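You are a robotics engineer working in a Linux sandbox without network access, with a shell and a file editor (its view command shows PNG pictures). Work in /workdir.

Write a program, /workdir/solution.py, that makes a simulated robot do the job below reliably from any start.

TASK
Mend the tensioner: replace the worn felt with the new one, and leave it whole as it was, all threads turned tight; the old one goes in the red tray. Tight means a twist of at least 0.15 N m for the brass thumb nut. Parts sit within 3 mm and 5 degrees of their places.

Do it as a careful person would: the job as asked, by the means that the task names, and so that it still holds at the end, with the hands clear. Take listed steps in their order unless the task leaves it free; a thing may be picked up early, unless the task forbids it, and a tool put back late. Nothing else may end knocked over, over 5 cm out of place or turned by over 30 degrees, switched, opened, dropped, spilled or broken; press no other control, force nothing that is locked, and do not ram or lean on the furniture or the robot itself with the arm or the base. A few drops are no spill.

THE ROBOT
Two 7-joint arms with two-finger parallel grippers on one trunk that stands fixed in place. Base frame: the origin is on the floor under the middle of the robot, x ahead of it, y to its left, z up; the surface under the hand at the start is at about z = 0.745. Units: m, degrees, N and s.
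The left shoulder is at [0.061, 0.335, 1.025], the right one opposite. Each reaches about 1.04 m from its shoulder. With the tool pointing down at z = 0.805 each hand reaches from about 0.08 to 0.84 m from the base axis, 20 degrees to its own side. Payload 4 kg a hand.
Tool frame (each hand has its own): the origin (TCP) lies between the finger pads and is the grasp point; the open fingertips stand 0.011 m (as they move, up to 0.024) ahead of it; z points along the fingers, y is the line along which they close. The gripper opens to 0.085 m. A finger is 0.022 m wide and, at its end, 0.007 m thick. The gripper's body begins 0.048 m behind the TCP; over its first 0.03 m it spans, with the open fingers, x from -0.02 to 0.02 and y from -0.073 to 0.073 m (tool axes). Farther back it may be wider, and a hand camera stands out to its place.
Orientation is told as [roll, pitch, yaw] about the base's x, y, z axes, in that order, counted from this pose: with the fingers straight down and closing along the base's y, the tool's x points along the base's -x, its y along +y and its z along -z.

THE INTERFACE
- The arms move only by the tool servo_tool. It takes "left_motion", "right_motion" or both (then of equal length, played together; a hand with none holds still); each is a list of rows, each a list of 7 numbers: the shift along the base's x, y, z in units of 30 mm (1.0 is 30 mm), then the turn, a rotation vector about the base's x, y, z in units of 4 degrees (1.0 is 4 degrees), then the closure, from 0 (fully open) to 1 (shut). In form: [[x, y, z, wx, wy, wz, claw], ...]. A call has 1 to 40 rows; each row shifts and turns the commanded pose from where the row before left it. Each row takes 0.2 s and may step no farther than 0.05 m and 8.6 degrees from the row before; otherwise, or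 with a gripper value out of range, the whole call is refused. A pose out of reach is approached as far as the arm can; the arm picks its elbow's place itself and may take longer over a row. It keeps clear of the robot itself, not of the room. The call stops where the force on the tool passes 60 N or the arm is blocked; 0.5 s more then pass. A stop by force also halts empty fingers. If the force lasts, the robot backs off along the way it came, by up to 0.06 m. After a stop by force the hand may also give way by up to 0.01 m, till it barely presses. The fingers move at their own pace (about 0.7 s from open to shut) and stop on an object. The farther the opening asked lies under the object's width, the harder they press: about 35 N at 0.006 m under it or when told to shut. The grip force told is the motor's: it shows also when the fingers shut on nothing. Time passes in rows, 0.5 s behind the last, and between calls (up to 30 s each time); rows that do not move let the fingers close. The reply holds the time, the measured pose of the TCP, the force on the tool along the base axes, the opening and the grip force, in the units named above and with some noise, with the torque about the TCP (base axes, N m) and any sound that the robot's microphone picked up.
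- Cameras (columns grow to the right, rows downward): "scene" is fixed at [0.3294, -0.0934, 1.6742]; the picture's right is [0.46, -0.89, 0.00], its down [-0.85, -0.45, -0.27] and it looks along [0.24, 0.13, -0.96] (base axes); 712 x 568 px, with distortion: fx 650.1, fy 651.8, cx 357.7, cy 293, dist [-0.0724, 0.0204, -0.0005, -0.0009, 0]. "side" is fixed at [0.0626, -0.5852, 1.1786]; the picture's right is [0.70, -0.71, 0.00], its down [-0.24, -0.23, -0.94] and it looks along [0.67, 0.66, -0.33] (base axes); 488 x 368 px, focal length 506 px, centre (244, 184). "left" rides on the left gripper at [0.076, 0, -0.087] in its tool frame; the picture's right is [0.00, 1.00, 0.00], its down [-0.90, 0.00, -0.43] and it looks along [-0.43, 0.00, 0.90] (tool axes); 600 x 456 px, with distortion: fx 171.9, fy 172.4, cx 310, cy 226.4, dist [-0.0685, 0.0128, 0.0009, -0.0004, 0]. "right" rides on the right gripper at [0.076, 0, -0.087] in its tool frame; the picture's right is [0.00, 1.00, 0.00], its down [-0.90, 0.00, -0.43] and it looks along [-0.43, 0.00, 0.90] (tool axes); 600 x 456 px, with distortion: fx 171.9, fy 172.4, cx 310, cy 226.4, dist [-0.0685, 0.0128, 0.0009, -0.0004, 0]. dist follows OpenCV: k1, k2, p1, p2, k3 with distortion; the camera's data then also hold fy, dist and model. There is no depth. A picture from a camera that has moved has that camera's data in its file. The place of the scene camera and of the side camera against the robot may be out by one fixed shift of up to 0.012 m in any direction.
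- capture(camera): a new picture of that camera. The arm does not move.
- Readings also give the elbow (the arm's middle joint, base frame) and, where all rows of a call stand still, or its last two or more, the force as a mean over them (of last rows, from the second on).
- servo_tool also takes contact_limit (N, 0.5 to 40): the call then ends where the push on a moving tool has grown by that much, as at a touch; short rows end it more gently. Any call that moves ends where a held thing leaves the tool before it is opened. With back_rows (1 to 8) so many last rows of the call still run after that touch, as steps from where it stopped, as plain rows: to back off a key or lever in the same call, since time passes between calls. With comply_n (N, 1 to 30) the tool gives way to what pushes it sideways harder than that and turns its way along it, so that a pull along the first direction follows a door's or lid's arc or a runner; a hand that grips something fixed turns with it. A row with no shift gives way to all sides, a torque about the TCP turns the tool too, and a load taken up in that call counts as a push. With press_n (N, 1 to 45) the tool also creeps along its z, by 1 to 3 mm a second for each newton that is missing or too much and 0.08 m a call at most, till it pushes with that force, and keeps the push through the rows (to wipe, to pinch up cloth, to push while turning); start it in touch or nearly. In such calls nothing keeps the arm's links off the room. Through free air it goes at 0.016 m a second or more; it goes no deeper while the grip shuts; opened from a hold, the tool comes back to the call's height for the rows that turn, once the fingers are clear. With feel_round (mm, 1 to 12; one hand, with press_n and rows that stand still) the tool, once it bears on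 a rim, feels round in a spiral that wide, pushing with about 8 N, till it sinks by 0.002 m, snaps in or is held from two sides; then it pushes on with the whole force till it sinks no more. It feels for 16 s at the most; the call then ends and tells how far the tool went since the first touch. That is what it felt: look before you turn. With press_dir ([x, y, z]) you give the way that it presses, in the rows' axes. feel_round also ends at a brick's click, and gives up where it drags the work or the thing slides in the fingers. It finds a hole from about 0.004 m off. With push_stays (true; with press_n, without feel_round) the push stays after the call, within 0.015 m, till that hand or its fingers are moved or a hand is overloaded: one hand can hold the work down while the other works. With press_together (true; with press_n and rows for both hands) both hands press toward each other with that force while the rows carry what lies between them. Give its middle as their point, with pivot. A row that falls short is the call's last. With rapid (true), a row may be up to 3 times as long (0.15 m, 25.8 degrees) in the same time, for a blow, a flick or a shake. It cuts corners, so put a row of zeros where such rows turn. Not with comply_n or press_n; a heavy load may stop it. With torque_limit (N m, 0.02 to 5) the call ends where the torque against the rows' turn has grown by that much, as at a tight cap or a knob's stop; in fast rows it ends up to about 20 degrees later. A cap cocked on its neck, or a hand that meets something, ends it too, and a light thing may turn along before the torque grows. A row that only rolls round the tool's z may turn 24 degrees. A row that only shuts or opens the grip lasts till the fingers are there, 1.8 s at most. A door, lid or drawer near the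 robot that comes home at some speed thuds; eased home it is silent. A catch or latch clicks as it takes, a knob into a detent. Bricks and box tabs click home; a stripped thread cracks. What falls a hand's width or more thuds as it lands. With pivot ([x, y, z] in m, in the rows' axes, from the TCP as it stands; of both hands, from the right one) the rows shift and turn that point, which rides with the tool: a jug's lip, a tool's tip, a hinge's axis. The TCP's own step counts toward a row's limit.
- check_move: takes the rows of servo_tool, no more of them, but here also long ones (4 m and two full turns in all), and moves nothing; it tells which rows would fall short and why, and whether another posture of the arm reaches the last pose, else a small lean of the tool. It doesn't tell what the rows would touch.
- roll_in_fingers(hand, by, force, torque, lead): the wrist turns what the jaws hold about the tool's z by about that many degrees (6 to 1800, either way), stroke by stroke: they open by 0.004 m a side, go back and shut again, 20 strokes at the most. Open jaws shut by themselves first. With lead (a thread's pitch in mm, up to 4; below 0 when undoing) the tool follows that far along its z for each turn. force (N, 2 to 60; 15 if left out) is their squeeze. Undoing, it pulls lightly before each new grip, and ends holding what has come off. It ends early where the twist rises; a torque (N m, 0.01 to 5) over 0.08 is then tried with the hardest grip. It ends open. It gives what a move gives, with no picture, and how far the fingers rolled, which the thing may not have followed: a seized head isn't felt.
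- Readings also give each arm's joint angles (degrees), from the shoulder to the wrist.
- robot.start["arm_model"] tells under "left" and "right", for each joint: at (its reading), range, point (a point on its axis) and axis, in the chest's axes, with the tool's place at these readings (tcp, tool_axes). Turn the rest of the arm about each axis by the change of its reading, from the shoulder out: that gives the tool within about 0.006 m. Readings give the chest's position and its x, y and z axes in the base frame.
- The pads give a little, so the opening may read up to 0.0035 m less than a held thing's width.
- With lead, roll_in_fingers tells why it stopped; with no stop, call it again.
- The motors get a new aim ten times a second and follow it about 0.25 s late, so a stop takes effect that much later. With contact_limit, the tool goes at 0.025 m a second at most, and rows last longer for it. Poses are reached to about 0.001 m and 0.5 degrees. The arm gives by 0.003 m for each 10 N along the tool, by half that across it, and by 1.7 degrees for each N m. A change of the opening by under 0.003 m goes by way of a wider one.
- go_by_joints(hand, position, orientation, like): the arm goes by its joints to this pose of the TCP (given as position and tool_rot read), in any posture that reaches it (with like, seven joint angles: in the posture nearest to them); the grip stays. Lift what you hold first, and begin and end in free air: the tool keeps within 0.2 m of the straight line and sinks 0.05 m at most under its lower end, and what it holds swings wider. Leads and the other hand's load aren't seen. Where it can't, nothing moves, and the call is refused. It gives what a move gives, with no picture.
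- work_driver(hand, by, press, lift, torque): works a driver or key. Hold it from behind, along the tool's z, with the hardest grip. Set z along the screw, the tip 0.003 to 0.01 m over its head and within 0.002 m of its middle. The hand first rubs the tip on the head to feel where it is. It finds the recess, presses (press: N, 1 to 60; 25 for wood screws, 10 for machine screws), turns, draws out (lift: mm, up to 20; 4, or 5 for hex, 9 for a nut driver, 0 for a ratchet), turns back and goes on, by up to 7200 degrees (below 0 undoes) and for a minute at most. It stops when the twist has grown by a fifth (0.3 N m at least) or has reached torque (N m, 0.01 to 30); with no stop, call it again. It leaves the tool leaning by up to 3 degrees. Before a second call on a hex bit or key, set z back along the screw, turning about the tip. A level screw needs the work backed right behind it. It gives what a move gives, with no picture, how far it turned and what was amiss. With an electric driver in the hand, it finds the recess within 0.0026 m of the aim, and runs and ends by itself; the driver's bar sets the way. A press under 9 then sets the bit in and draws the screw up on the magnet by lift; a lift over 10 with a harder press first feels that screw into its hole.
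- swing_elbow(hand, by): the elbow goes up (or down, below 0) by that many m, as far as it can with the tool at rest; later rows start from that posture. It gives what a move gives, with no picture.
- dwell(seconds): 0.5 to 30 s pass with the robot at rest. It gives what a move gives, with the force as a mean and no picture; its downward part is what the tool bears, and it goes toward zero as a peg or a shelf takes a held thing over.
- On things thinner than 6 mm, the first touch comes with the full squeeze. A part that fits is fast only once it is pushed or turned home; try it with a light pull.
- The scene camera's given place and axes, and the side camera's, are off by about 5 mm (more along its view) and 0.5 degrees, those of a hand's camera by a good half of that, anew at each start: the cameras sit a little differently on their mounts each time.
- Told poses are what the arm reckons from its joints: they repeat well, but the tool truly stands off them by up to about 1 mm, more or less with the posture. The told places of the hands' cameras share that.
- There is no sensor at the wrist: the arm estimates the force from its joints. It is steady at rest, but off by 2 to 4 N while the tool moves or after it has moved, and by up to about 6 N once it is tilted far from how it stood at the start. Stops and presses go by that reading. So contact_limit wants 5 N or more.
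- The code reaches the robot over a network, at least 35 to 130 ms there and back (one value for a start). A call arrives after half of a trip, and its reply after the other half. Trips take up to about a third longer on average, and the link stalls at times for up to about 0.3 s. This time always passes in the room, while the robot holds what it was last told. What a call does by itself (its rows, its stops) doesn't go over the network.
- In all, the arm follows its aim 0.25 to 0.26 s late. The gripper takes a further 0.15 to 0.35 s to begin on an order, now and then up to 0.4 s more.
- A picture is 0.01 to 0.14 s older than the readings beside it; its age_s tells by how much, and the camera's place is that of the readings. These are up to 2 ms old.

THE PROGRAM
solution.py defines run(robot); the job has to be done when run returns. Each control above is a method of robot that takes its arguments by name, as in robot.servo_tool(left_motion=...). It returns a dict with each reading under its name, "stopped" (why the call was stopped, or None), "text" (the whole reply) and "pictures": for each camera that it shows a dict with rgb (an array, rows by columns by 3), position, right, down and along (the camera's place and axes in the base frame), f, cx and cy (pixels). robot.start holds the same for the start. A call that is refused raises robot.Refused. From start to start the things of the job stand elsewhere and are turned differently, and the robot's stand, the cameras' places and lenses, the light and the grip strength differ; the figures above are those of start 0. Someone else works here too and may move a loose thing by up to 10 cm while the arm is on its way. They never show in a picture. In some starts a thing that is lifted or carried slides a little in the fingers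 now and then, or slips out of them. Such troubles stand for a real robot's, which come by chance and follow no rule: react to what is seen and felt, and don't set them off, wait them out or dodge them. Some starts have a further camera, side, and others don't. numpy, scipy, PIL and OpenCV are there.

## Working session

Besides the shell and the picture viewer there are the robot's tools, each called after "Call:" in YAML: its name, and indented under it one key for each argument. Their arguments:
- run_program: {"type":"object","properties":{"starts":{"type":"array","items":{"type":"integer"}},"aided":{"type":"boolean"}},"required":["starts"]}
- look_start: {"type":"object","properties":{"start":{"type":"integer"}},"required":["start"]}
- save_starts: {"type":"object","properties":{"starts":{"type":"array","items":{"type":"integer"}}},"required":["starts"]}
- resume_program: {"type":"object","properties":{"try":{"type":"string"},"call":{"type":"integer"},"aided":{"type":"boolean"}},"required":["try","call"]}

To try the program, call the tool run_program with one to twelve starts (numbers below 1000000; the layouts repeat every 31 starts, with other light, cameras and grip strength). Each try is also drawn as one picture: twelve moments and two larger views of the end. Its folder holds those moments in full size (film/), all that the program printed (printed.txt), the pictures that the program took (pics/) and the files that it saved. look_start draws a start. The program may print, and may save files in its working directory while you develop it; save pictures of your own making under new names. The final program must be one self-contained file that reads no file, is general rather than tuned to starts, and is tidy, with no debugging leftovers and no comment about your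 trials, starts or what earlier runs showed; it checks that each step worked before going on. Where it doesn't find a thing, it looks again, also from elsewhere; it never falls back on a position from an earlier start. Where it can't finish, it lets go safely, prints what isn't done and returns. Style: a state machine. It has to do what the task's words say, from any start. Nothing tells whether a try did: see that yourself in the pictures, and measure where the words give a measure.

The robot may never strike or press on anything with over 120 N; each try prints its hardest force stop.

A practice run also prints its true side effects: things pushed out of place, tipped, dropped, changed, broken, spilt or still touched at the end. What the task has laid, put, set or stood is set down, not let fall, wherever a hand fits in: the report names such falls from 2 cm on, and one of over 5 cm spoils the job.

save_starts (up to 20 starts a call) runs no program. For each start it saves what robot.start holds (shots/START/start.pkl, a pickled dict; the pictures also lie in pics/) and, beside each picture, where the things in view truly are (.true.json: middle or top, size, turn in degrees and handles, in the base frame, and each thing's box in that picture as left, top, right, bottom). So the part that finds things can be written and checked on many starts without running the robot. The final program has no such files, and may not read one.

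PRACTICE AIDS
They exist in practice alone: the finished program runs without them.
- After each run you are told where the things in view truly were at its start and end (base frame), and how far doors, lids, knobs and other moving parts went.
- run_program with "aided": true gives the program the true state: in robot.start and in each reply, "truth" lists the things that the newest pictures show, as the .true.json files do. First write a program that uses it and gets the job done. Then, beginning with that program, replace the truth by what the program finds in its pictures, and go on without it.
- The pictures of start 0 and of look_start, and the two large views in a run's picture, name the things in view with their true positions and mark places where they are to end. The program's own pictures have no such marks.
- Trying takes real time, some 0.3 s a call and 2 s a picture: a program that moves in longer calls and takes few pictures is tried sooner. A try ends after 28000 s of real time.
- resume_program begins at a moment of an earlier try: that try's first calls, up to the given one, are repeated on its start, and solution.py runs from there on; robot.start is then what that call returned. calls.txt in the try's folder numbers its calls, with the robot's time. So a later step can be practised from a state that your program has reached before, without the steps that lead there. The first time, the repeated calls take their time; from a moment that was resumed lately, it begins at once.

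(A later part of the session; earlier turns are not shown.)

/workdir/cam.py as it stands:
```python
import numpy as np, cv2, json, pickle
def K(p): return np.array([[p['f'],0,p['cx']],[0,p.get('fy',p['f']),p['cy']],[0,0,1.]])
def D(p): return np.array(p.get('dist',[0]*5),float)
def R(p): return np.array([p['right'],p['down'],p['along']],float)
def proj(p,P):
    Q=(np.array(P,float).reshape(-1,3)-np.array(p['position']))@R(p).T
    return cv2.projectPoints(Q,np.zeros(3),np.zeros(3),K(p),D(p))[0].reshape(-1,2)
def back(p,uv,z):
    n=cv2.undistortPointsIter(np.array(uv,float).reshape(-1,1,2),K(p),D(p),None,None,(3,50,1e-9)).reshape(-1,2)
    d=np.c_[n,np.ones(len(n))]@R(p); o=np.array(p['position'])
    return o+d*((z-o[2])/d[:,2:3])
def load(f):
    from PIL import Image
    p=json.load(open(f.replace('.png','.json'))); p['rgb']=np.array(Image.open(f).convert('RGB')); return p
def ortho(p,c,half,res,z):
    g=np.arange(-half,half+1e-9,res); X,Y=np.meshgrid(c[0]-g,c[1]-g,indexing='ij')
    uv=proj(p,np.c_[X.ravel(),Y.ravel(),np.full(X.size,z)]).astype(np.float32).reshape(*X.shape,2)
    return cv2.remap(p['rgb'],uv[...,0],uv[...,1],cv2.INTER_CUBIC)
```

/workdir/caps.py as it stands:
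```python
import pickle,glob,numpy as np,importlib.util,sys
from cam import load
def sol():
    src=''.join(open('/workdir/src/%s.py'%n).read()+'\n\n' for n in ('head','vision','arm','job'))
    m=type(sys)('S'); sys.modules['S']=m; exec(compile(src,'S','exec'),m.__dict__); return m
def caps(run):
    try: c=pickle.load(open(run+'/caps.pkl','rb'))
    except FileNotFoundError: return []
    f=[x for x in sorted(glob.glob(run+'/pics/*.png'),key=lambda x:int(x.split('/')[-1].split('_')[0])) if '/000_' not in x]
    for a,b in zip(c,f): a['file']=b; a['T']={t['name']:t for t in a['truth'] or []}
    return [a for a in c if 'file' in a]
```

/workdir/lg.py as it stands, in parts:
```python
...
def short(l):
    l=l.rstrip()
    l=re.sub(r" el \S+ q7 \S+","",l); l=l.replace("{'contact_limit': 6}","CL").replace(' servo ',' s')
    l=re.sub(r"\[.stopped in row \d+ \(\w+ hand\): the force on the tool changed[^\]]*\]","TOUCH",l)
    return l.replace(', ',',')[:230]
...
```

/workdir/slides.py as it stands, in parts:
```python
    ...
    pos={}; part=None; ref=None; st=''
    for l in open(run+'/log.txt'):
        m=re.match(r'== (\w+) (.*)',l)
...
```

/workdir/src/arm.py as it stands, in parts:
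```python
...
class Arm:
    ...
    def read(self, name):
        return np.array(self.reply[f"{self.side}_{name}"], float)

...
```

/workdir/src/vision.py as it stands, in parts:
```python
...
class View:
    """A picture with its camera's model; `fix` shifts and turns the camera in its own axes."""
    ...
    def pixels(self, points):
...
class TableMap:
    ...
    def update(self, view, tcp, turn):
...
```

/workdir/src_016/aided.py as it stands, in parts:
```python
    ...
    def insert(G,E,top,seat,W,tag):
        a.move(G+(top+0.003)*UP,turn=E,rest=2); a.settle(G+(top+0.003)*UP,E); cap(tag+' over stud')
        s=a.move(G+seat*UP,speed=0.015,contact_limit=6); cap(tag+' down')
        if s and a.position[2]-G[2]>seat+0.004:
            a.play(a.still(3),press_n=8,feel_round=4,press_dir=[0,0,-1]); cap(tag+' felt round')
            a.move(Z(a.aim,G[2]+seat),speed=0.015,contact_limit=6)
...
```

Call:
run_program:
  starts: [126,136,138,149,150,130,152,127,128,129,131,132]
  aided: true

```text
start 126: the program ran to its end; ended at 303 s after 176 calls; force stops 0; side effects: none; picture: runs/023_start126/film.png
truly, at the start (base frame, m): new felt middle [0.686, 0.207, 0.766], turned -63.0 degrees; sprung pressure disc middle [0.72, 0.06, 0.772], turned -90.0 degrees; brass thumb nut middle [0.72, 0.06, 0.786], turned -90.0 degrees; worn felt middle [0.72, 0.06, 0.762], turned -90.0 degrees; scrap dish top [0.63, 0.055, 0.749], turned -94.0 degrees; coil turns tester middle [0.665, -0.393, 0.802], turned 0.0 degrees; tester power slider middle [0.615, -0.47, 0.783], slid to 0.0 (shut 0.0, open 0.018); red tray middle [0.63, 0.055, 0.755], turned -94.0 degrees; felt holder middle [0.686, 0.207, 0.759], turned -63.0 degrees
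truly, at the end (base frame, m): new felt middle [0.686, 0.207, 0.766], turned -63.0 degrees; sprung pressure disc middle [0.604, 0.232, 0.753], turned -79.0 degrees; brass thumb nut middle [0.609, 0.172, 0.751], turned 34.0 degrees; worn felt middle [0.687, 0.064, 0.761], turned -96.0 degrees; scrap dish top [0.633, 0.054, 0.749], turned -94.0 degrees; red tray middle [0.633, 0.054, 0.755], turned -94.0 degrees; felt holder middle [0.686, 0.207, 0.759], turned -63.0 degrees; tensioner leaflet middle [0.886, 0.115, 0.878], turned -82.0 degrees; tester power slider middle [0.615, -0.47, 0.783], slid to 0.0 (shut 0.0, open 0.018); coil turns tester middle [0.665, -0.393, 0.802], turned 0.0 degrees
truly, parts that move: tester power slider slides from 0 (shut) to 18 (open) mm: 0 at the start, 0 to 0 on the way, 0 at the end
the worn felt slipped out; trying again
the worn felt is not in the fingers; trying again
the worn felt is not in the tray; trying again
the worn felt is not in the tray; trying again
the worn felt is not in the tray; trying again
the worn felt is not in the tray; trying again
the worn felt is not in the tray; trying again
the worn felt is not in the tray; trying again
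the worn felt is not in the tray; trying again
the worn felt is not in the tray; trying again
the worn felt is not in the tray; trying again
the worn felt is not in the fingers; trying again
the worn felt is not in the fingers; trying again
the worn felt is not in the fingers; trying again
Stopped: the worn felt is not in the fingers. Not done: put the worn felt in the tray; fit the new felt; fit the pressure disc; put the thumb nut on; turn the thumb nut tight.
left 5 setbacks 15

start 136: the program ran to its end; ended at 323 s after 207 calls; force stops 0; side effects: none; picture: runs/023_start136/film.png
truly, at the start (base frame, m): new felt middle [0.583, 0.422, 0.766], turned -99.0 degrees; sprung pressure disc middle [0.67, 0.16, 0.772], turned -90.0 degrees; brass thumb nut middle [0.67, 0.16, 0.786], turned -90.0 degrees; worn felt middle [0.67, 0.16, 0.762], turned -90.0 degrees; scrap dish top [0.571, 0.222, 0.749], turned -91.0 degrees; felt holder middle [0.583, 0.422, 0.759], turned -99.0 degrees; red tray middle [0.571, 0.222, 0.755], turned -91.0 degrees
truly, at the end (base frame, m): new felt middle [0.583, 0.422, 0.766], turned -99.0 degrees; sprung pressure disc middle [0.584, 0.029, 0.753], turned -99.0 degrees; brass thumb nut middle [0.569, 0.117, 0.751], turned -94.0 degrees; worn felt middle [0.604, 0.191, 0.762], turned -82.0 degrees; scrap dish top [0.576, 0.217, 0.749], turned -91.0 degrees; red tray middle [0.576, 0.217, 0.755], turned -91.0 degrees; felt holder middle [0.583, 0.422, 0.759], turned -99.0 degrees; tensioner leaflet middle [0.862, 0.132, 0.878], turned -78.0 degrees; tester power slider middle [0.565, -0.37, 0.783], slid to 0.0 (shut 0.0, open 0.018); coil turns tester middle [0.615, -0.293, 0.802], turned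 0.0 degrees; blue test button middle [0.639, -0.37, 0.776], slid to -0.0 (shut 0.0, open 0.003)
truly, parts that move: tester power slider slides from 0 (shut) to 18 (open) mm: 0 at the start, 0 to 0 on the way, 0 at the end; blue test button slides from 0 (shut) to 3 (open) mm: -0 at the start, -0 to -0 on the way, -0 at the end
the pressure disc slipped out; trying again
the pressure disc slipped out; trying again
the worn felt slipped out; trying again
the worn felt is not in the tray; trying again
the worn felt is not in the fingers; trying again
the worn felt is not in the fingers; trying again
the worn felt is not in the fingers; trying again
the worn felt is not in the fingers; trying again
the worn felt is not in the fingers; trying again
the worn felt is not in the fingers; trying again
the worn felt is not in the fingers; trying again
the worn felt is not in the fingers; trying again
the worn felt is not in the fingers; trying again
the worn felt is not in the fingers; trying again
Stopped: the worn felt is not in the fingers. Not done: put the worn felt in the tray; fit the new felt; fit the pressure disc; put the thumb nut on; turn the thumb nut tight.
left 5 setbacks 15

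start 138: the program ran to its end; ended at 330 s after 181 calls; force stops 0; side effects: none; picture: runs/023_start138/film.png
truly, at the start (base frame, m): new felt middle [0.605, 0.216, 0.766], turned -81.0 degrees; sprung pressure disc middle [0.72, 0.06, 0.772], turned -90.0 degrees; brass thumb nut middle [0.72, 0.06, 0.786], turned -90.0 degrees; worn felt middle [0.72, 0.06, 0.762], turned -90.0 degrees; scrap dish top [0.622, 0.045, 0.749], turned -128.0 degrees; red tray middle [0.622, 0.045, 0.755], turned -128.0 degrees; coil turns tester middle [0.665, -0.393, 0.802], turned 0.0 degrees; felt holder middle [0.605, 0.216, 0.759], turned -81.0 degrees; tester power slider middle [0.615, -0.47, 0.783], slid to 0.0 (shut 0.0, open 0.018); blue test button middle [0.689, -0.47, 0.776], slid to -0.0 (shut 0.0, open 0.003)
truly, at the end (base frame, m): new felt middle [0.605, 0.216, 0.766], turned -81.0 degrees; sprung pressure disc middle [0.721, 0.059, 0.772], turned -90.0 degrees; brass thumb nut middle [0.695, 0.083, 0.756], turned 62.0 degrees; worn felt middle [0.721, 0.059, 0.762], turned -90.0 degrees; scrap dish top [0.622, 0.044, 0.749], turned -129.0 degrees; red tray middle [0.622, 0.044, 0.755], turned -129.0 degrees; felt holder middle [0.605, 0.216, 0.759], turned -81.0 degrees; tensioner leaflet middle [0.883, 0.089, 0.878], turned -85.0 degrees; tester power slider middle [0.615, -0.47, 0.783], slid to 0.0 (shut 0.0, open 0.018); coil turns tester middle [0.665, -0.393, 0.802], turned 0.0 degrees
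truly, parts that move: tester power slider slides from 0 (shut) to 18 (open) mm: 0 at the start, 0 to 0 on the way, 0 at the end; blue test button slides from 0 (shut) to 3 (open) mm: -0 at the start, -0 to -0 on the way, -0 at the end
the thumb nut slipped out; trying again
the thumb nut is not in the fingers; trying again
the thumb nut is not in the fingers; trying again
the thumb nut is not in the fingers; trying again
the thumb nut is not in the fingers; trying again
the thumb nut is not in the fingers; trying again
the thumb nut is not in the fingers; trying again
the thumb nut is not in the fingers; trying again
the thumb nut is not in the fingers; trying again
the thumb nut is not in the fingers; trying again
the thumb nut is not in the fingers; trying again
the thumb nut is not in the fingers; trying again
the thumb nut is not in the fingers; trying again
the thumb nut is not in the fingers; trying again
Stopped: the thumb nut is not in the fingers. Not done: take the thumb nut off; take the pressure disc off; put the worn felt in the tray; fit the new felt; fit the pressure disc; put the thumb nut on; turn the thumb nut tight.
left 7 setbacks 15

start 149: the program ran to its end; ended at 267 s after 143 calls; force stops 0; side effects: none; picture: runs/023_start149/film.png
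truly, at the start (base frame, m): new felt middle [0.74, 0.27, 0.766], turned -112.0 degrees; sprung pressure disc middle [0.72, 0.06, 0.772], turned -90.0 degrees; brass thumb nut middle [0.72, 0.06, 0.786], turned -90.0 degrees; scrap dish top [0.623, 0.047, 0.749], turned 107.0 degrees; red tray middle [0.623, 0.047, 0.755], turned 107.0 degrees; felt holder middle [0.74, 0.27, 0.759], turned -112.0 degrees; coil turns tester middle [0.665, -0.393, 0.802], turned 0.0 degrees
truly, at the end (base frame, m): new felt middle [0.74, 0.27, 0.766], turned -112.0 degrees; sprung pressure disc middle [0.698, 0.08, 0.765], turned -102.0 degrees; brass thumb nut middle [0.64, 0.169, 0.751], turned 35.0 degrees; worn felt middle [0.721, 0.06, 0.762], turned -90.0 degrees; scrap dish top [0.623, 0.047, 0.749], turned 107.0 degrees; red tray middle [0.623, 0.047, 0.755], turned 107.0 degrees; felt holder middle [0.74, 0.27, 0.759], turned -112.0 degrees; tensioner leaflet middle [0.951, 0.143, 0.878], turned -94.0 degrees; tester power slider middle [0.615, -0.47, 0.783], slid to 0.0 (shut 0.0, open 0.018); coil turns tester middle [0.665, -0.393, 0.802], turned 0.0 degrees
truly, parts that move: tester power slider slides from 0 (shut) to 18 (open) mm: 0 at the start, 0 to 0 on the way, 0 at the end; blue test button slides from 0 (shut) to 3 (open) mm: -0 at the start, -0 to -0 on the way, -0 at the end
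the pressure disc slipped out; trying again
Stopped: the pressure disc is not to be found. Not done: take the pressure disc off; put the worn felt in the tray; fit the new felt; fit the pressure disc; put the thumb nut on; turn the thumb nut tight.
left 6 setbacks 1

start 150: the program ran to its end; ended at 503 s after 257 calls; force stops 0; side effects: none; picture: runs/023_start150/film.png
truly, at the start (base frame, m): new felt middle [0.577, 0.249, 0.766], turned -65.0 degrees; sprung pressure disc middle [0.67, 0.01, 0.772], turned -90.0 degrees; brass thumb nut middle [0.67, 0.01, 0.786], turned -90.0 degrees; worn felt middle [0.67, 0.01, 0.762], turned -90.0 degrees; scrap dish top [0.571, 0.111, 0.749], turned 41.0 degrees; coil turns tester middle [0.615, -0.442, 0.802], turned 0.0 degrees; tester power slider middle [0.565, -0.52, 0.783], slid to 0.0 (shut 0.0, open 0.018); blue test button middle [0.639, -0.52, 0.776], slid to -0.0 (shut 0.0, open 0.003); felt holder middle [0.577, 0.249, 0.759], turned -65.0 degrees; red tray middle [0.571, 0.111, 0.755], turned 41.0 degrees
truly, at the end (base frame, m): new felt middle [0.67, 0.01, 0.762], turned -83.0 degrees; sprung pressure disc middle [0.67, 0.01, 0.772], turned -91.0 degrees; brass thumb nut middle [0.67, 0.01, 0.786], turned -156.0 degrees; worn felt middle [0.57, 0.115, 0.752], turned -86.0 degrees; scrap dish top [0.572, 0.111, 0.749], turned 41.0 degrees; red tray middle [0.572, 0.111, 0.755], turned 41.0 degrees; tensioner leaflet middle [0.849, 0.03, 0.878], turned -98.0 degrees; felt holder middle [0.577, 0.248, 0.759], turned -65.0 degrees; tester power slider middle [0.565, -0.52, 0.783], slid to 0.0 (shut 0.0, open 0.018); coil turns tester middle [0.615, -0.442, 0.802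], turned 0.0 degrees; blue test button middle [0.639, -0.52, 0.776], slid to -0.0 (shut 0.0, open 0.003)
truly, parts that move: tester power slider slides from 0 (shut) to 18 (open) mm: 0 at the start, 0 to 0 on the way, 0 at the end; blue test button slides from 0 (shut) to 3 (open) mm: -0 at the start, -0 to -0 on the way, -0 at the end
the thumb nut slipped out; trying again
the thumb nut slipped out; trying again
left 0 setbacks 2

start 130: the program ran to its end; ended at 301 s after 197 calls; force stops 0; side effects: none; picture: runs/023_start130/film.png
truly, at the start (base frame, m): new felt middle [0.784, -0.015, 0.766], turned -103.0 degrees; sprung pressure disc middle [0.693, -0.254, 0.772], turned -135.0 degrees; brass thumb nut middle [0.693, -0.254, 0.786], turned -135.0 degrees; worn felt middle [0.693, -0.254, 0.762], turned -135.0 degrees; scrap dish top [0.706, -0.106, 0.749], turned 120.0 degrees; coil turns tester middle [0.334, -0.536, 0.802], turned -45.0 degrees; tester power slider middle [0.244, -0.555, 0.783], slid to 0.0 (shut 0.0, open 0.018); blue test button middle [0.296, -0.607, 0.776], slid to -0.0 (shut 0.0, open 0.003)
truly, at the end (base frame, m): new felt middle [0.784, -0.015, 0.766], turned -103.0 degrees; sprung pressure disc middle [0.575, -0.236, 0.753], turned -1.0 degrees; brass thumb nut middle [0.629, -0.192, 0.751], turned -117.0 degrees; worn felt middle [0.692, -0.179, 0.758], turned -114.0 degrees; scrap dish top [0.708, -0.105, 0.749], turned 120.0 degrees; red tray middle [0.708, -0.105, 0.755], turned 120.0 degrees; felt holder middle [0.784, -0.015, 0.759], turned -103.0 degrees; tensioner leaflet middle [0.872, -0.323, 0.878], turned -134.0 degrees
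truly, parts that move: tester power slider slides from 0 (shut) to 18 (open) mm: 0 at the start, 0 to 0 on the way, 0 at the end; blue test button slides from 0 (shut) to 3 (open) mm: -0 at the start, -0 to -0 on the way, -0 at the end
the pressure disc slipped out; trying again
the pressure disc slipped out; trying again
the pressure disc slipped out; trying again
the worn felt slipped out; trying again
the worn felt is not in the fingers; trying again
the worn felt is not in the fingers; trying again
Stopped: the worn felt is not to be found. Not done: put the worn felt in the tray; fit the new felt; fit the pressure disc; put the thumb nut on; turn the thumb nut tight.
left 5 setbacks 6

start 152: the program ran to its end; ended at 651 s after 366 calls; force stops 0; side effects: none; picture: runs/023_start152/film.png
truly, at the start (base frame, m): new felt middle [0.826, -0.034, 0.766], turned -124.0 degrees; sprung pressure disc middle [0.693, -0.254, 0.772], turned -135.0 degrees; brass thumb nut middle [0.693, -0.254, 0.786], turned -135.0 degrees; worn felt middle [0.693, -0.254, 0.762], turned -135.0 degrees; scrap dish top [0.72, -0.117, 0.749], turned -7.0 degrees; coil turns tester middle [0.334, -0.536, 0.802], turned -45.0 degrees; blue test button middle [0.296, -0.607, 0.776], slid to -0.0 (shut 0.0, open 0.003); tester power slider middle [0.244, -0.555, 0.783], slid to 0.0 (shut 0.0, open 0.018); tensioner leaflet middle [0.83, -0.383, 0.878], turned -144.0 degrees
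truly, at the end (base frame, m): new felt middle [0.693, -0.254, 0.762], turned -155.0 degrees; sprung pressure disc middle [0.693, -0.254, 0.772], turned -136.0 degrees; brass thumb nut middle [0.693, -0.254, 0.786], turned 152.0 degrees; worn felt middle [0.717, -0.117, 0.752], turned -106.0 degrees; scrap dish top [0.72, -0.117, 0.749], turned -7.0 degrees; red tray middle [0.72, -0.117, 0.755], turned -7.0 degrees; tensioner leaflet middle [0.842, -0.391, 0.878], turned -141.0 degrees; felt holder middle [0.826, -0.034, 0.759], turned -124.0 degrees; coil turns tester middle [0.334, -0.536, 0.802], turned -45.0 degrees
truly, parts that move: blue test button slides from 0 (shut) to 3 (open) mm: -0 at the start, -0 to -0 on the way, -0 at the end; tester power slider slides from 0 (shut) to 18 (open) mm: 0 at the start, 0 to 0 on the way, 0 at the end
the thumb nut slipped out; trying again
the thumb nut lies upside down; trying again
the thumb nut slipped out; trying again
the thumb nut lies upside down; trying again
the thumb nut slipped out; trying again
the thumb nut lies upside down; trying again
the thumb nut slipped out; trying again
the thumb nut lies upside down; trying again
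the thumb nut slipped out; trying again
the new felt has shifted in the fingers; trying again
left 0 setbacks 10

start 127: the program ran to its end; ended at 642 s after 311 calls; force stops 0; side effects: none; picture: runs/023_start127/film.png
truly, at the start (base frame, m): new felt middle [0.698, 0.235, 0.766], turned -61.0 degrees; sprung pressure disc middle [0.72, 0.06, 0.772], turned -90.0 degrees; brass thumb nut middle [0.72, 0.06, 0.786], turned -90.0 degrees; worn felt middle [0.72, 0.06, 0.762], turned -90.0 degrees; scrap dish top [0.67, -0.17, 0.749], turned -90.0 degrees; red tray middle [0.67, -0.17, 0.755], turned -90.0 degrees; coil turns tester middle [0.665, -0.393, 0.802], turned 0.0 degrees; felt holder middle [0.698, 0.235, 0.759], turned -61.0 degrees; tester power slider middle [0.615, -0.47, 0.783], slid to 0.0 (shut 0.0, open 0.018); blue test button middle [0.689, -0.47, 0.776], slid to -0.0 (shut 0.0, open 0.003)
truly, at the end (base frame, m): new felt middle [0.72, 0.06, 0.762], turned -33.0 degrees; sprung pressure disc middle [0.72, 0.06, 0.772], turned 6.0 degrees; brass thumb nut middle [0.72, 0.06, 0.786], turned -136.0 degrees; worn felt middle [0.67, -0.166, 0.752], turned -108.0 degrees; scrap dish top [0.669, -0.17, 0.749], turned -90.0 degrees; felt holder middle [0.694, 0.241, 0.759], turned -65.0 degrees; red tray middle [0.669, -0.17, 0.755], turned -90.0 degrees; tensioner leaflet middle [0.91, 0.05, 0.878], turned -97.0 degrees; tester power slider middle [0.615, -0.47, 0.783], slid to 0.0 (shut 0.0, open 0.018); coil turns tester middle [0.665, -0.393, 0.802], turned 0.0 degrees
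truly, parts that move: tester power slider slides from 0 (shut) to 18 (open) mm: 0 at the start, 0 to 0 on the way, 0 at the end; blue test button slides from 0 (shut) to 3 (open) mm: -0 at the start, -0 to -0 on the way, -0 at the end
the thumb nut slipped out; trying again
the pressure disc slipped out; trying again
the pressure disc slipped out; trying again
the new felt slipped out; trying again
the new felt does not go over the stud; trying again
left 0 setbacks 5

start 128: the program ran to its end; ended at 565 s after 287 calls; force stops 0; side effects: none; picture: runs/023_start128/film.png
truly, at the start (base frame, m): new felt middle [0.673, 0.411, 0.766], turned -103.0 degrees; sprung pressure disc middle [0.62, 0.16, 0.772], turned -90.0 degrees; brass thumb nut middle [0.62, 0.16, 0.786], turned -90.0 degrees; worn felt middle [0.62, 0.16, 0.762], turned -90.0 degrees; scrap dish top [0.57, -0.07, 0.749], turned -90.0 degrees; coil turns tester middle [0.565, -0.293, 0.802], turned 0.0 degrees; red tray middle [0.57, -0.07, 0.755], turned -90.0 degrees; felt holder middle [0.673, 0.411, 0.759], turned -103.0 degrees; tester power slider middle [0.515, -0.37, 0.783], slid to 0.0 (shut 0.0, open 0.018); blue test button middle [0.589, -0.37, 0.776], slid to -0.0 (shut 0.0, open 0.003); tensioner leaflet middle [0.842, 0.135, 0.878], turned -85.0 degrees
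truly, at the end (base frame, m): new felt middle [0.621, 0.16, 0.762], turned -126.0 degrees; sprung pressure disc middle [0.62, 0.16, 0.772], turned 124.0 degrees; brass thumb nut middle [0.62, 0.16, 0.786], turned -119.0 degrees; worn felt middle [0.569, -0.069, 0.752], turned -111.0 degrees; scrap dish top [0.571, -0.071, 0.749], turned -90.0 degrees; red tray middle [0.571, -0.071, 0.755], turned -90.0 degrees; tensioner leaflet middle [0.842, 0.135, 0.878], turned -85.0 degrees; felt holder middle [0.673, 0.411, 0.759], turned -103.0 degrees; tester power slider middle [0.515, -0.37, 0.783], slid to 0.0 (shut 0.0, open 0.018); coil turns tester middle [0.565, -0.293, 0.802], turned 0.0 degrees; blue test button middle [0.589, -0.37, 0.776], slid to -0.0 (shut 0.0, open 0.003)
truly, parts that move: tester power slider slides from 0 (shut) to 18 (open) mm: 0 at the start, 0 to 0 on the way, 0 at the end; blue test button slides from 0 (shut) to 3 (open) mm: -0 at the start, -0 to -0 on the way, -0 at the end
the pressure disc slipped out; trying again
the pressure disc slipped out; trying again
the pressure disc slipped out; trying again
the pressure disc slipped out; trying again
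left 0 setbacks 4

start 129: the program ran to its end; ended at 457 s after 232 calls; force stops 0; side effects: none; picture: runs/023_start129/film.png
truly, at the start (base frame, m): new felt middle [0.63, 0.289, 0.766], turned -58.0 degrees; sprung pressure disc middle [0.67, 0.11, 0.772], turned -90.0 degrees; brass thumb nut middle [0.67, 0.11, 0.786], turned -90.0 degrees; worn felt middle [0.67, 0.11, 0.762], turned -90.0 degrees; scrap dish top [0.62, -0.12, 0.749], turned -90.0 degrees; coil turns tester middle [0.615, -0.342, 0.802], turned 0.0 degrees; red tray middle [0.62, -0.12, 0.755], turned -90.0 degrees; felt holder middle [0.63, 0.289, 0.759], turned -58.0 degrees; tester power slider middle [0.565, -0.42, 0.783], slid to 0.0 (shut 0.0, open 0.018)
truly, at the end (base frame, m): new felt middle [0.669, 0.11, 0.762], turned -73.0 degrees; sprung pressure disc middle [0.67, 0.11, 0.772], turned -90.0 degrees; brass thumb nut middle [0.67, 0.11, 0.786], turned -2.0 degrees; worn felt middle [0.618, -0.117, 0.752], turned -109.0 degrees; scrap dish top [0.62, -0.12, 0.749], turned -90.0 degrees; felt holder middle [0.63, 0.289, 0.759], turned -58.0 degrees; red tray middle [0.62, -0.12, 0.755], turned -90.0 degrees; tensioner leaflet middle [0.912, 0.193, 0.878], turned -92.0 degrees; tester power slider middle [0.565, -0.42, 0.783], slid to 0.0 (shut 0.0, open 0.018); coil turns tester middle [0.615, -0.342, 0.802], turned 0.0 degrees; blue test button middle [0.639, -0.42, 0.776], slid to -0.0 (shut 0.0, open 0.003)
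truly, parts that move: tester power slider slides from 0 (shut) to 18 (open) mm: 0 at the start, 0 to 0 on the way, 0 at the end; blue test button slides from 0 (shut) to 3 (open) mm: -0 at the start, -0 to -0 on the way, -0 at the end
left 0 setbacks 0

start 131: the program ran to its end; ended at 496 s after 268 calls; force stops 0; side effects: none; picture: runs/023_start131/film.png
truly, at the start (base frame, m): new felt middle [0.582, 0.29, 0.766], turned -66.0 degrees; sprung pressure disc middle [0.62, 0.06, 0.772], turned -90.0 degrees; brass thumb nut middle [0.62, 0.06, 0.786], turned -90.0 degrees; worn felt middle [0.62, 0.06, 0.762], turned -90.0 degrees; scrap dish top [0.57, -0.17, 0.749], turned -90.0 degrees; red tray middle [0.57, -0.17, 0.755], turned -90.0 degrees; felt holder middle [0.582, 0.29, 0.759], turned -66.0 degrees; coil turns tester middle [0.565, -0.393, 0.802], turned 0.0 degrees; blue test button middle [0.589, -0.47, 0.776], slid to -0.0 (shut 0.0, open 0.003); tensioner leaflet middle [0.885, 0.114, 0.878], turned -90.0 degrees
truly, at the end (base frame, m): new felt middle [0.62, 0.06, 0.762], turned -46.0 degrees; sprung pressure disc middle [0.619, 0.06, 0.772], turned -91.0 degrees; brass thumb nut middle [0.62, 0.06, 0.786], turned -6.0 degrees; worn felt middle [0.567, -0.169, 0.752], turned -71.0 degrees; scrap dish top [0.569, -0.171, 0.749], turned -90.0 degrees; red tray middle [0.569, -0.171, 0.755], turned -90.0 degrees; felt holder middle [0.582, 0.29, 0.759], turned -66.0 degrees; tester power slider middle [0.515, -0.47, 0.783], slid to 0.0 (shut 0.0, open 0.018); coil turns tester middle [0.565, -0.393, 0.802], turned 0.0 degrees; tensioner leaflet middle [0.885, 0.114, 0.878], turned -90.0 degrees;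 blue test button middle [0.589, -0.47, 0.776], slid to -0.0 (shut 0.0, open 0.003)
truly, parts that move: blue test button slides from 0 (shut) to 3 (open) mm: -0 at the start, -0 to -0 on the way, -0 at the end; tester power slider slides from 0 (shut) to 18 (open) mm: 0 at the start, 0 to 0 on the way, 0 at the end
the worn felt slipped out; trying again
the new felt slipped out; trying again
left 0 setbacks 2

start 132: the program ran to its end; ended at 587 s after 310 calls; force stops 0; side effects: none; picture: runs/023_start132/film.png
truly, at the start (base frame, m): new felt middle [0.691, 0.188, 0.766], turned -86.0 degrees; sprung pressure disc middle [0.67, 0.01, 0.772], turned -90.0 degrees; brass thumb nut middle [0.67, 0.01, 0.786], turned -90.0 degrees; worn felt middle [0.67, 0.01, 0.762], turned -90.0 degrees; scrap dish top [0.62, -0.22, 0.749], turned -90.0 degrees; coil turns tester middle [0.615, -0.442, 0.802], turned 0.0 degrees; tester power slider middle [0.565, -0.52, 0.783], slid to 0.0 (shut 0.0, open 0.018); red tray middle [0.62, -0.22, 0.755], turned -90.0 degrees; blue test button middle [0.639, -0.52, 0.776], slid to -0.0 (shut 0.0, open 0.003); felt holder middle [0.691, 0.188, 0.759], turned -86.0 degrees
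truly, at the end (base frame, m): new felt middle [0.669, 0.01, 0.762], turned 154.0 degrees; sprung pressure disc middle [0.67, 0.011, 0.772], turned -89.0 degrees; brass thumb nut middle [0.67, 0.01, 0.786], turned -15.0 degrees; worn felt middle [0.621, -0.203, 0.752], turned -10.0 degrees; scrap dish top [0.62, -0.22, 0.749], turned -90.0 degrees; felt holder middle [0.691, 0.188, 0.759], turned -86.0 degrees; red tray middle [0.62, -0.22, 0.755], turned -90.0 degrees; tensioner leaflet middle [0.872, 0.024, 0.878], turned -100.0 degrees; tester power slider middle [0.565, -0.52, 0.783], slid to 0.0 (shut 0.0, open 0.018); coil turns tester middle [0.615, -0.442, 0.802], turned 0.0 degrees; blue test button middle [0.639, -0.52, 0.776], slid to -0.0 (shut 0.0, open 0.003)
truly, parts that move: tester power slider slides from 0 (shut) to 18 (open) mm: 0 at the start, 0 to 0 on the way, 0 at the end; blue test button slides from 0 (shut) to 3 (open) mm: -0 at the start, -0 to -0 on the way, -0 at the end
the worn felt slipped out; trying again
the worn felt slipped out; trying again
the new felt slipped out; trying again
the new felt slipped out; trying again
the new felt is not in the fingers; trying again
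the pressure disc is not in the fingers; trying again
left 0 setbacks 6
```

```bash
cd /workdir && cat > aft.py <<'EOF'
"""aft.py RUN [n lines] [k-th drop]: the log from a drop on, shortened"""
import sys,re
L=open(sys.argv[1]+'/log.txt').read().split('\n'); n=int(sys.argv[2]) if len(sys.argv)>2 else 40
idx=[i for i,l in enumerate(L) if l.startswith('== slipped')]
k=int(sys.argv[3]) if len(sys.argv)>3 else -1
for l in L[idx[k]-3:idx[k]+n]:
    l=re.sub(r" el \S+ q7 \S+","",l); l=re.sub(r'\[["\']stopped in row \d+ \(\w+ hand\): (.{24})[^\]]*\]',r'<\1>',l); l=l.replace("{'contact_limit': 6}",'CL').replace('servo ','').replace(', ',' ')
    l=re.sub(r' point \[.*?\]','',l)
    print(l[:200])
EOF
python3 aft.py runs/023_start126 48; echo; python3 aft.py runs/023_start136 44
```

```text
  -> way_to [[0.632 0.072 0.749]]
113 239.8 3  p [0.6744 0.0659 0.821] r [0.0 -0.1 -48.5] F [2.0 -4.1 -1.1] g 0.0399 0.1  worn [0.679 0.065 0.762] t38
PRINT done INJECTED DROP
== slipped worn felt
114 241.0 1  p [0.6744 0.0658 0.821] r [0.0 -0.1 -48.5] F [1.6 -4.9 -1.2] g 0.0473 0.1 
115 242.0 2  p [0.6738 0.0658 0.8304] r [0.0 -0.1 -48.5] F [1.5 -4.4 -1.2] g 0.0473 0.1 
116 CAP left
  -> sightings []
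PRINT the worn felt slipped out; trying again
== grip worn felt
117 243.5 3  p [0.7189 0.0592 0.8298] r [0.0 -0.1 -48.0] F [-2.3 -4.0 -1.3] g 0.0473 0.0 
118 246.4 11 CL p [0.7191 0.0588 0.7823] r [0.0 -0.1 -48.0] F [1.6 -3.0 -0.4] g 0.0473 0.0 
119 247.6 1  p [0.7192 0.0588 0.7823] r [0.0 -0.1 -47.5] F [1.5 -3.2 -0.1] g 0.0252 0.0 
120 249.0 1  p [0.7191 0.0588 0.7823] r [0.0 -0.1 -47.5] F [1.4 -3.3 -0.5] g 0.0461 0.0 
121 250.4 4  p [0.7195 0.0586 0.8305] r [0.0 -0.1 -47.5] F [0.8 -3.3 0.4] g 0.0461 0.0 
PRINT the worn felt is not in the fingers; trying again
== find worn felt
122 251.5 2  p [0.7193 0.0585 0.8301] r [0.0 -0.1 -47.5] F [0.9 -3.4 0.4] g 0.0461 0.1 
123 CAP left
  -> sightings [[0.6804 0.0598 0.7437]]
  -> free_pose [-183.9285 0.0]
124 256.5 21  p [0.6793 0.0606 0.8296] r [-0.1 0.3 176.0] F [2.0 -4.0 -2.4] g 0.0461 0.1 
125 CAP left
  -> sightings [[0.6743 0.0649 0.7437]]
== check_tray worn felt
126 CAP left
PRINT the worn felt is not in the tray; trying again
== find worn felt
  -> free_pose [-168.7549 0.0]
127 258.3 4  p [0.6724 0.0658 0.831] r [-0.1 0.2 -168.7] F [1.9 -3.2 -1.6] g 0.0461 0.1 
128 CAP left
  -> sightings [[0.6743 0.0632 0.7437]]
== check_tray worn felt
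129 CAP left
PRINT the worn felt is not in the tray; trying again
== find worn felt
  -> free_pose [-168.9059 0.0]
130 259.7 2  p [0.6721 0.0632 0.8296] r [-0.2 0.2 -168.7] F [0.4 -3.0 -0.5] g 0.0461 0.0 
131 CAP left
  -> sightings [[0.6746 0.0632 0.7437]]
== check_tray worn felt
132 CAP left
PRINT the worn felt is not in the tray; trying again
== find worn felt
  -> free_pose [-168.8984 0.0]
133 261.2 2  p [0.6722 0.0633 0.8298] r [-0.1 0.2 -168.7] F [0.4 -3.9 -0.7] g 0.0461 0.2 
134 CAP left
  -> sightings [[0.6747 0.0632 0.7437]]
== check_tray worn felt
135 CAP left
PRINT the worn felt is not in the tray; trying again

  -> way_to [[0.575 0.213 0.749]]
133 232.7 5  p [0.6041 0.1974 0.8108] r [0.1 0.1 -39.2] F [1.2 -0.5 0.1] g 0.04 0.0  worn [0.601 0.196 0.763] t46
PRINT done INJECTED DROP
== slipped worn felt
134 233.7 1  p [0.6041 0.1974 0.8108] r [0.1 0.1 -39.2] F [1.2 -0.5 0.3] g 0.0472 0.0 
135 234.8 3  p [0.6041 0.1974 0.8316] r [0.2 0.1 -39.2] F [-0.2 0.2 -0.1] g 0.0472 0.0 
136 CAP left
  -> sightings [[0.6043 0.1938 0.7488]]
PRINT the worn felt slipped out; trying again
== find worn felt
  -> free_pose [-24.5512 0.0]
137 236.4 4  p [0.6042 0.1936 0.831] r [0.2 0.1 -24.9] F [0.5 0.5 1.0] g 0.0472 0.0 
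138 CAP left
  -> sightings [[0.6053 0.1948 0.7488]]
== check_tray worn felt
139 CAP left
PRINT the worn felt is not in the tray; trying again
== find worn felt
  -> free_pose [-39.4676 0.0]
140 238.1 4  p [0.6039 0.194 0.8315] r [0.2 0.1 -39.7] F [0.5 0.7 0.3] g 0.0472 0.0 
141 CAP left
  -> sightings [[0.6043 0.1936 0.7448]]
== grip worn felt
142 239.3 2  p [0.605 0.1931 0.8311] r [0.2 0.1 -39.7] F [0.4 0.9 0.4] g 0.0472 0.2 
143 242.2 14 CL p [0.6052 0.1935 0.7861] r [0.1 0.1 -39.7] F [1.0 1.1 2.4] g 0.0472 0.6 <the force on the tool ch>
144 243.3 5 CL p [0.6054 0.1938 0.7861] r [0.1 0.1 -39.7] F [0.8 1.7 2.1] g 0.0472 0.1 <the force on the tool ch> worn [0.602 0.196 0.763] t45
145 244.6 4  p [0.6049 0.1937 0.8316] r [0.2 0.1 -39.6] F [-0.6 0.0 -0.8] g 0.0472 0.2  worn [0.601 0.196 0.763] t45
PRINT the worn felt is not in the fingers; trying again
== find worn felt
  -> free_pose [-39.6077 0.0]
146 245.6 2  p [0.605 0.1927 0.8312] r [0.2 0.1 -39.7] F [-0.6 1.2 -0.7] g 0.0472 0.2 
147 CAP left
  -> sightings [[0.6049 0.194 0.7448]]
== grip worn felt
148 246.8 2  p [0.605 0.1927 0.8313] r [0.2 0.1 -39.7] F [-0.5 1.1 -0.5] g 0.0472 0.0 
149 249.7 14 CL p [0.6055 0.1931 0.7858] r [0.1 0.1 -39.7] F [0.6 1.4 1.7] g 0.0472 0.0 <the force on the tool ch> worn [0.601 0.196 0.762] t45 tray [0.572 0.221 0.755] t0
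150 250.8 5 CL p [0.6055 0.1929 0.7858] r [0.1 0.1 -39.7] F [0.1 1.2 2.7] g 0.0472 0.3 <the force on the tool ch> worn [0.602 0.195 0.762] t44
151 252.3 4  p [0.6048 0.1921 0.8312] r [0.2 0.1 -39.6] F [1.5 0.9 0.7] g 0.0472 0.0  worn [0.601 0.195 0.762] t44
PRINT the worn felt is not in the fingers; trying again
== find worn felt
  -> free_pose [-39.6185 0.0]
152 253.2 2  p [0.6047 0.1931 0.8317] r [-0.2 -0.3 -39.7] F [0.3 0.4 0.7] g 0.0472 0.1 
153 CAP left
  -> sightings [[0.6042 0.1929 0.7448]]
== grip worn felt
154 254.4 2  p [0.6048 0.1918 0.8316] r [-0.2 -0.3 -39.7] F [0.1 1.0 1.4] g 0.0472 0.1 
155 257.2 14 CL p [0.6056 0.1917 0.7859] r [-0.2 -0.2 -39.7] F [0.8 0.9 2.6] g 0.0472 0.3 <the force on the tool ch>
```

```bash
cd /workdir && cat > crop.py <<'EOF'
"""crop.py RUN:n[:part] ... -> v/a.png, crops round the part being handled at log call n"""
import sys; sys.path.insert(0,'/workdir')
from caps import *
import cv2
S=sol(); tiles=[]
N={'thumb nut':'brass thumb nut','pressure disc':'sprung pressure disc','worn felt':'worn felt','new felt':'new felt'}
for arg in sys.argv[1:]:
  run,n=arg.split(':'); last={}
  for a in caps('runs/'+run):
    last.update(a['T'])
    if a['n']<int(n) or a['cam']=='scene': continue
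    t=last[N[a['part']]]; c=np.array(t['centre']); v=S.View(load(a['file']),a['fix'])
    u=np.clip(v.pixels(c).astype(int),65,[534,390])
    im=cv2.resize(v.rgb[u[1]-65:u[1]+65,u[0]-65:u[0]+65,::-1],None,fx=2.46,fy=2.46,interpolation=cv2.INTER_CUBIC)
    cv2.putText(im,'%s:%d t%d'%(run.split('start')[1],a['n'],t['tilt']),(4,16),0,0.55,(0,255,0),2); tiles.append(im); break
tiles+=[tiles[0]*0]*(-len(tiles)%4)
cv2.imwrite('v/a.png',np.vstack([np.hstack(tiles[i:i+4]) for i in range(0,len(tiles),4)]))
EOF
python3 aft.py runs/023_start138 34; echo; python3 aft.py runs/023_start149 16; echo;  python3 aft.py runs/023_start130 44
```

```text
  -> way_to [[0.6706 0.0995 0.7454] [0.72 0.199 0.7454]]
92 205.7 2  p [0.7079 0.0705 0.8243] r [-0.2 0.0 -47.4] F [0.8 0.1 -0.7] g 0.0353 0.0  nut [0.695 0.083 0.756] t180 y62
PRINT done INJECTED DROP
== slipped thumb nut
93 206.9 1  p [0.7071 0.0696 0.8243] r [-0.2 0.0 -46.9] F [-0.2 -0.6 -1.2] g 0.0425 0.0 
94 207.8 2  p [0.7064 0.069 0.8335] r [-0.2 0.0 -46.9] F [0.8 0.4 -0.9] g 0.0425 0.0 
95 CAP left
  -> sightings [[0.6958 0.0828 0.7494]]
PRINT the thumb nut slipped out; trying again
== find thumb nut
  -> free_pose [-31.5768 0.0]
96 209.4 4  p [0.6955 0.0833 0.8334] r [0.2 -0.2 -31.1] F [-0.6 -1.0 0.0] g 0.0425 0.0 
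97 CAP left
  -> sightings [[0.6968 0.0828 0.7494]]
== grip thumb nut
98 210.5 2  p [0.696 0.0823 0.8319] r [0.1 -0.1 -31.2] F [-1.4 0.6 -1.2] g 0.0425 0.1 
99 213.5 13 CL p [0.696 0.0821 0.7874] r [0.0 -0.1 -31.2] F [-0.2 -0.3 1.0] g 0.0425 0.6 <the force on the tool ch>
100 214.6 4 CL p [0.6962 0.0819 0.7873] r [0.0 -0.1 -31.2] F [0.9 -1.3 1.0] g 0.0425 0.6 <the force on the tool ch> tray [0.623 0.044 0.755] t0
101 216.0 4  p [0.696 0.0821 0.8323] r [0.2 -0.2 -31.2] F [0.2 -2.0 0.0] g 0.0425 0.1 
PRINT the thumb nut is not in the fingers; trying again
== find thumb nut
  -> free_pose [-76.6028 0.0]
102 218.1 8  p [0.6965 0.082 0.8323] r [0.0 0.0 -76.6] F [0.4 -0.8 -0.1] g 0.0425 0.0 
103 CAP left
  -> sightings [[0.6961 0.0823 0.7494]]
== grip thumb nut
104 219.3 2  p [0.6952 0.0816 0.833] r [0.0 0.0 -76.5] F [1.1 1.8 -1.5] g 0.0425 0.1 
105 222.1 13 CL p [0.6955 0.0824 0.7873] r [-0.1 0.0 -76.5] F [-1.3 -1.5 2.2] g 0.0425 0.3 <the force on the tool ch> disc [0.72 0.059 0.772] t0 tray [0.622 0.044 0.755] t0
106 223.3 4 CL p [0.6955 0.0824 0.7873] r [-0.1 0.0 -76.5] F [-0.6 1.0 1.2] g 0.0425 0.6 <the force on the tool ch> worn [0.72 0.059 0.762] t0 tray [0.623 0.044 0.755] t0
107 224.8 4  p [0.695 0.0822 0.832] r [0.0 0.0 -76.5] F [0.1 0.0 -1.1] g 0.0425 0.0  tray [0.623 0.045 0.755] t0
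PRINT the thumb nut is not in the fingers; trying again
== find thumb nut
  -> free_pose [-46.6351 0.0]
108 226.5 6  p [0.6955 0.0822 0.833] r [0.2 0.2 -46.8] F [-0.1 0.8 0.5] g 0.0425 0.0 
109 CAP left
  -> sightings [[0.6964 0.0821 0.7494]]
== grip thumb nut

  -> way_to [[0.6696 0.1005 0.7448] [0.702 0.199 0.7448]]
103 224.8 2  p [0.6999 0.077 0.8282] r [-0.1 0.0 -47.0] F [2.0 -2.1 -0.4] g 0.0259 0.1  disc [0.698 0.08 0.765] t30 worn [0.721 0.06 0.762] t0
PRINT done INJECTED DROP
== slipped pressure disc
104 225.9 1  p [0.6999 0.0769 0.8281] r [-0.1 0.1 -47.0] F [1.6 -2.2 -0.6] g 0.0327 0.0 
105 226.9 2  p [0.6997 0.077 0.8361] r [-0.1 0.0 -47.0] F [0.4 -1.0 -0.3] g 0.0327 0.1 
106 CAP left
  -> sightings [[0.6971 0.081 0.7488]]
PRINT the pressure disc slipped out; trying again
== find pressure disc
  -> free_pose [-46.7631 0.0]
107 228.1 2  p [0.6971 0.0811 0.837] r [-0.1 0.0 -47.0] F [1.3 -1.7 -0.7] g 0.0327 0.0 
108 CAP left
  -> sightings []
109 CAP scene
  -> sightings []
110 230.2 4  p [0.6666 0.0808 0.9143] r [0.3 -0.2 -47.4] F [1.0 -0.6 0.5] g 0.0853 0.1 
111 231.1 2  p [0.6668 0.0807 0.9142] r [0.3 -0.2 -47.4] F [0.9 -0.4 0.8] g 0.0853 0.0 
112 CAP left

144 241.2 4  p [0.6959 -0.201 0.8203] r [0.1 0.0 -13.3] F [-0.1 0.2 -0.5] g 0.0341 33.2  worn [0.696 -0.201 0.8] t3
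145 242.5 1  p [0.6984 -0.1849 0.8181] r [0.1 -0.1 -12.1] F [-0.6 0.2 -0.5] g 0.04 0.3  worn [0.691 -0.18 0.758] t44
PRINT done INJECTED DROP
== slipped worn felt
146 243.7 1  p [0.6983 -0.1849 0.8181] r [0.1 -0.1 -12.1] F [-0.4 0.0 0.2] g 0.0469 0.1 
147 244.7 2  p [0.6977 -0.1848 0.831] r [0.1 -0.1 -12.1] F [-0.2 -0.6 -0.9] g 0.0469 0.1 
148 CAP right
  -> sightings [[0.6942 -0.1818 0.7448]]
PRINT the worn felt slipped out; trying again
== find worn felt
  -> free_pose [-41.6813 0.0]
149 246.8 6  p [0.6942 -0.1816 0.8315] r [0.0 0.0 -41.8] F [0.7 0.2 -0.9] g 0.0469 0.0 
150 CAP right
  -> sightings [[0.6932 -0.1838 0.7448]]
== grip worn felt
151 248.0 2  p [0.694 -0.1846 0.8312] r [0.0 0.0 -41.8] F [-0.4 0.6 -0.4] g 0.0469 0.0 
152 251.0 14 CL p [0.6946 -0.1846 0.7859] r [0.1 0.0 -41.7] F [-0.8 0.4 2.9] g 0.0469 0.0 <the force on the tool ch> worn [0.691 -0.18 0.758] t46 tray [0.705 -0.107 0.755] t0
153 252.3 5 CL p [0.695 -0.1843 0.7862] r [0.1 -0.1 -41.7] F [1.2 -1.2 1.3] g 0.0469 0.1 <the force on the tool ch> worn [0.691 -0.18 0.758] t43 tray [0.706 -0.105 0.755] t0
154 253.7 4  p [0.6941 -0.185 0.8304] r [-0.1 0.1 -41.7] F [0.0 0.1 -0.2] g 0.0469 0.0 
PRINT the worn felt is not in the fingers; trying again
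== find worn felt
  -> free_pose [-26.9349 0.0]
155 255.1 4  p [0.6935 -0.1855 0.8305] r [0.0 0.1 -26.9] F [0.5 -0.3 -0.7] g 0.0469 0.1 
156 CAP right
  -> sightings [[0.6941 -0.1818 0.7448]]
== grip worn felt
157 256.3 2  p [0.6947 -0.1826 0.8313] r [-0.1 0.1 -27.0] F [0.1 0.7 0.0] g 0.0469 0.0 
158 259.3 14 CL p [0.6948 -0.1819 0.7862] r [0.1 0.0 -27.0] F [1.8 0.4 0.4] g 0.0469 0.4 <the force on the tool ch> worn [0.692 -0.179 0.758] t43 tray [0.707 -0.105 0.755] t0
159 260.5 5 CL p [0.6952 -0.1817 0.7862] r [0.1 0.0 -27.0] F [-0.1 -0.4 3.1] g 0.0469 0.0 <the force on the tool ch> worn [0.692 -0.179 0.758] t42 tray [0.708 -0.105 0.755] t0
160 261.9 4  p [0.694 -0.182 0.8301] r [0.0 0.1 -27.0] F [-0.1 1.0 -0.6] g 0.0469 0.0  worn [0.692 -0.179 0.758] t43
PRINT the worn felt is not in the fingers; trying again
== find worn felt
  -> free_pose [-71.7235 0.0]
161 264.1 8  p [0.6945 -0.1829 0.8315] r [-0.3 0.2 -71.6] F [-0.4 0.3 -0.5] g 0.0469 0.0 
162 CAP right
  -> sightings []
163 CAP scene
  -> sightings [[0.7016 -0.1722 0.7448]]
  -> free_pose [-71.0242 0.0]
164 265.6 2  p [0.7007 -0.1723 0.8311] r [-0.3 0.2 -71.0] F [-0.2 0.4 -0.8] g 0.0469 0.1 
165 CAP right
  -> sightings []
166 268.3 10  p [0.6739 -0.1617 0.9098] r [-0.2 0.1 -9.3] F [0.3 1.5 -1.8] g 0.0847 0.0 
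167 269.3 2  p [0.6731 -0.1617 0.9096] r [-0.2 0.1 -9.4] F [-0.4 0.8 -1.3] g 0.0847 0.2 
168 CAP right
169 CAP scene
170 270.5 2  p [0.6731 -0.1617 0.9095] r [-0.2 0.1 -9.4] F [-0.3 0.8 -1.0] g 0.0847 0.0 
```

```bash
cd /workdir && python3 crop.py 023_start126:116 023_start126:123 023_start126:128 023_start136:138 023_start138:95 023_start138:97 023_start149:106 023_start149:108 023_start130:148 023_start130:150 023_start130:162 023_start130:168
```

```text
(no output)
```

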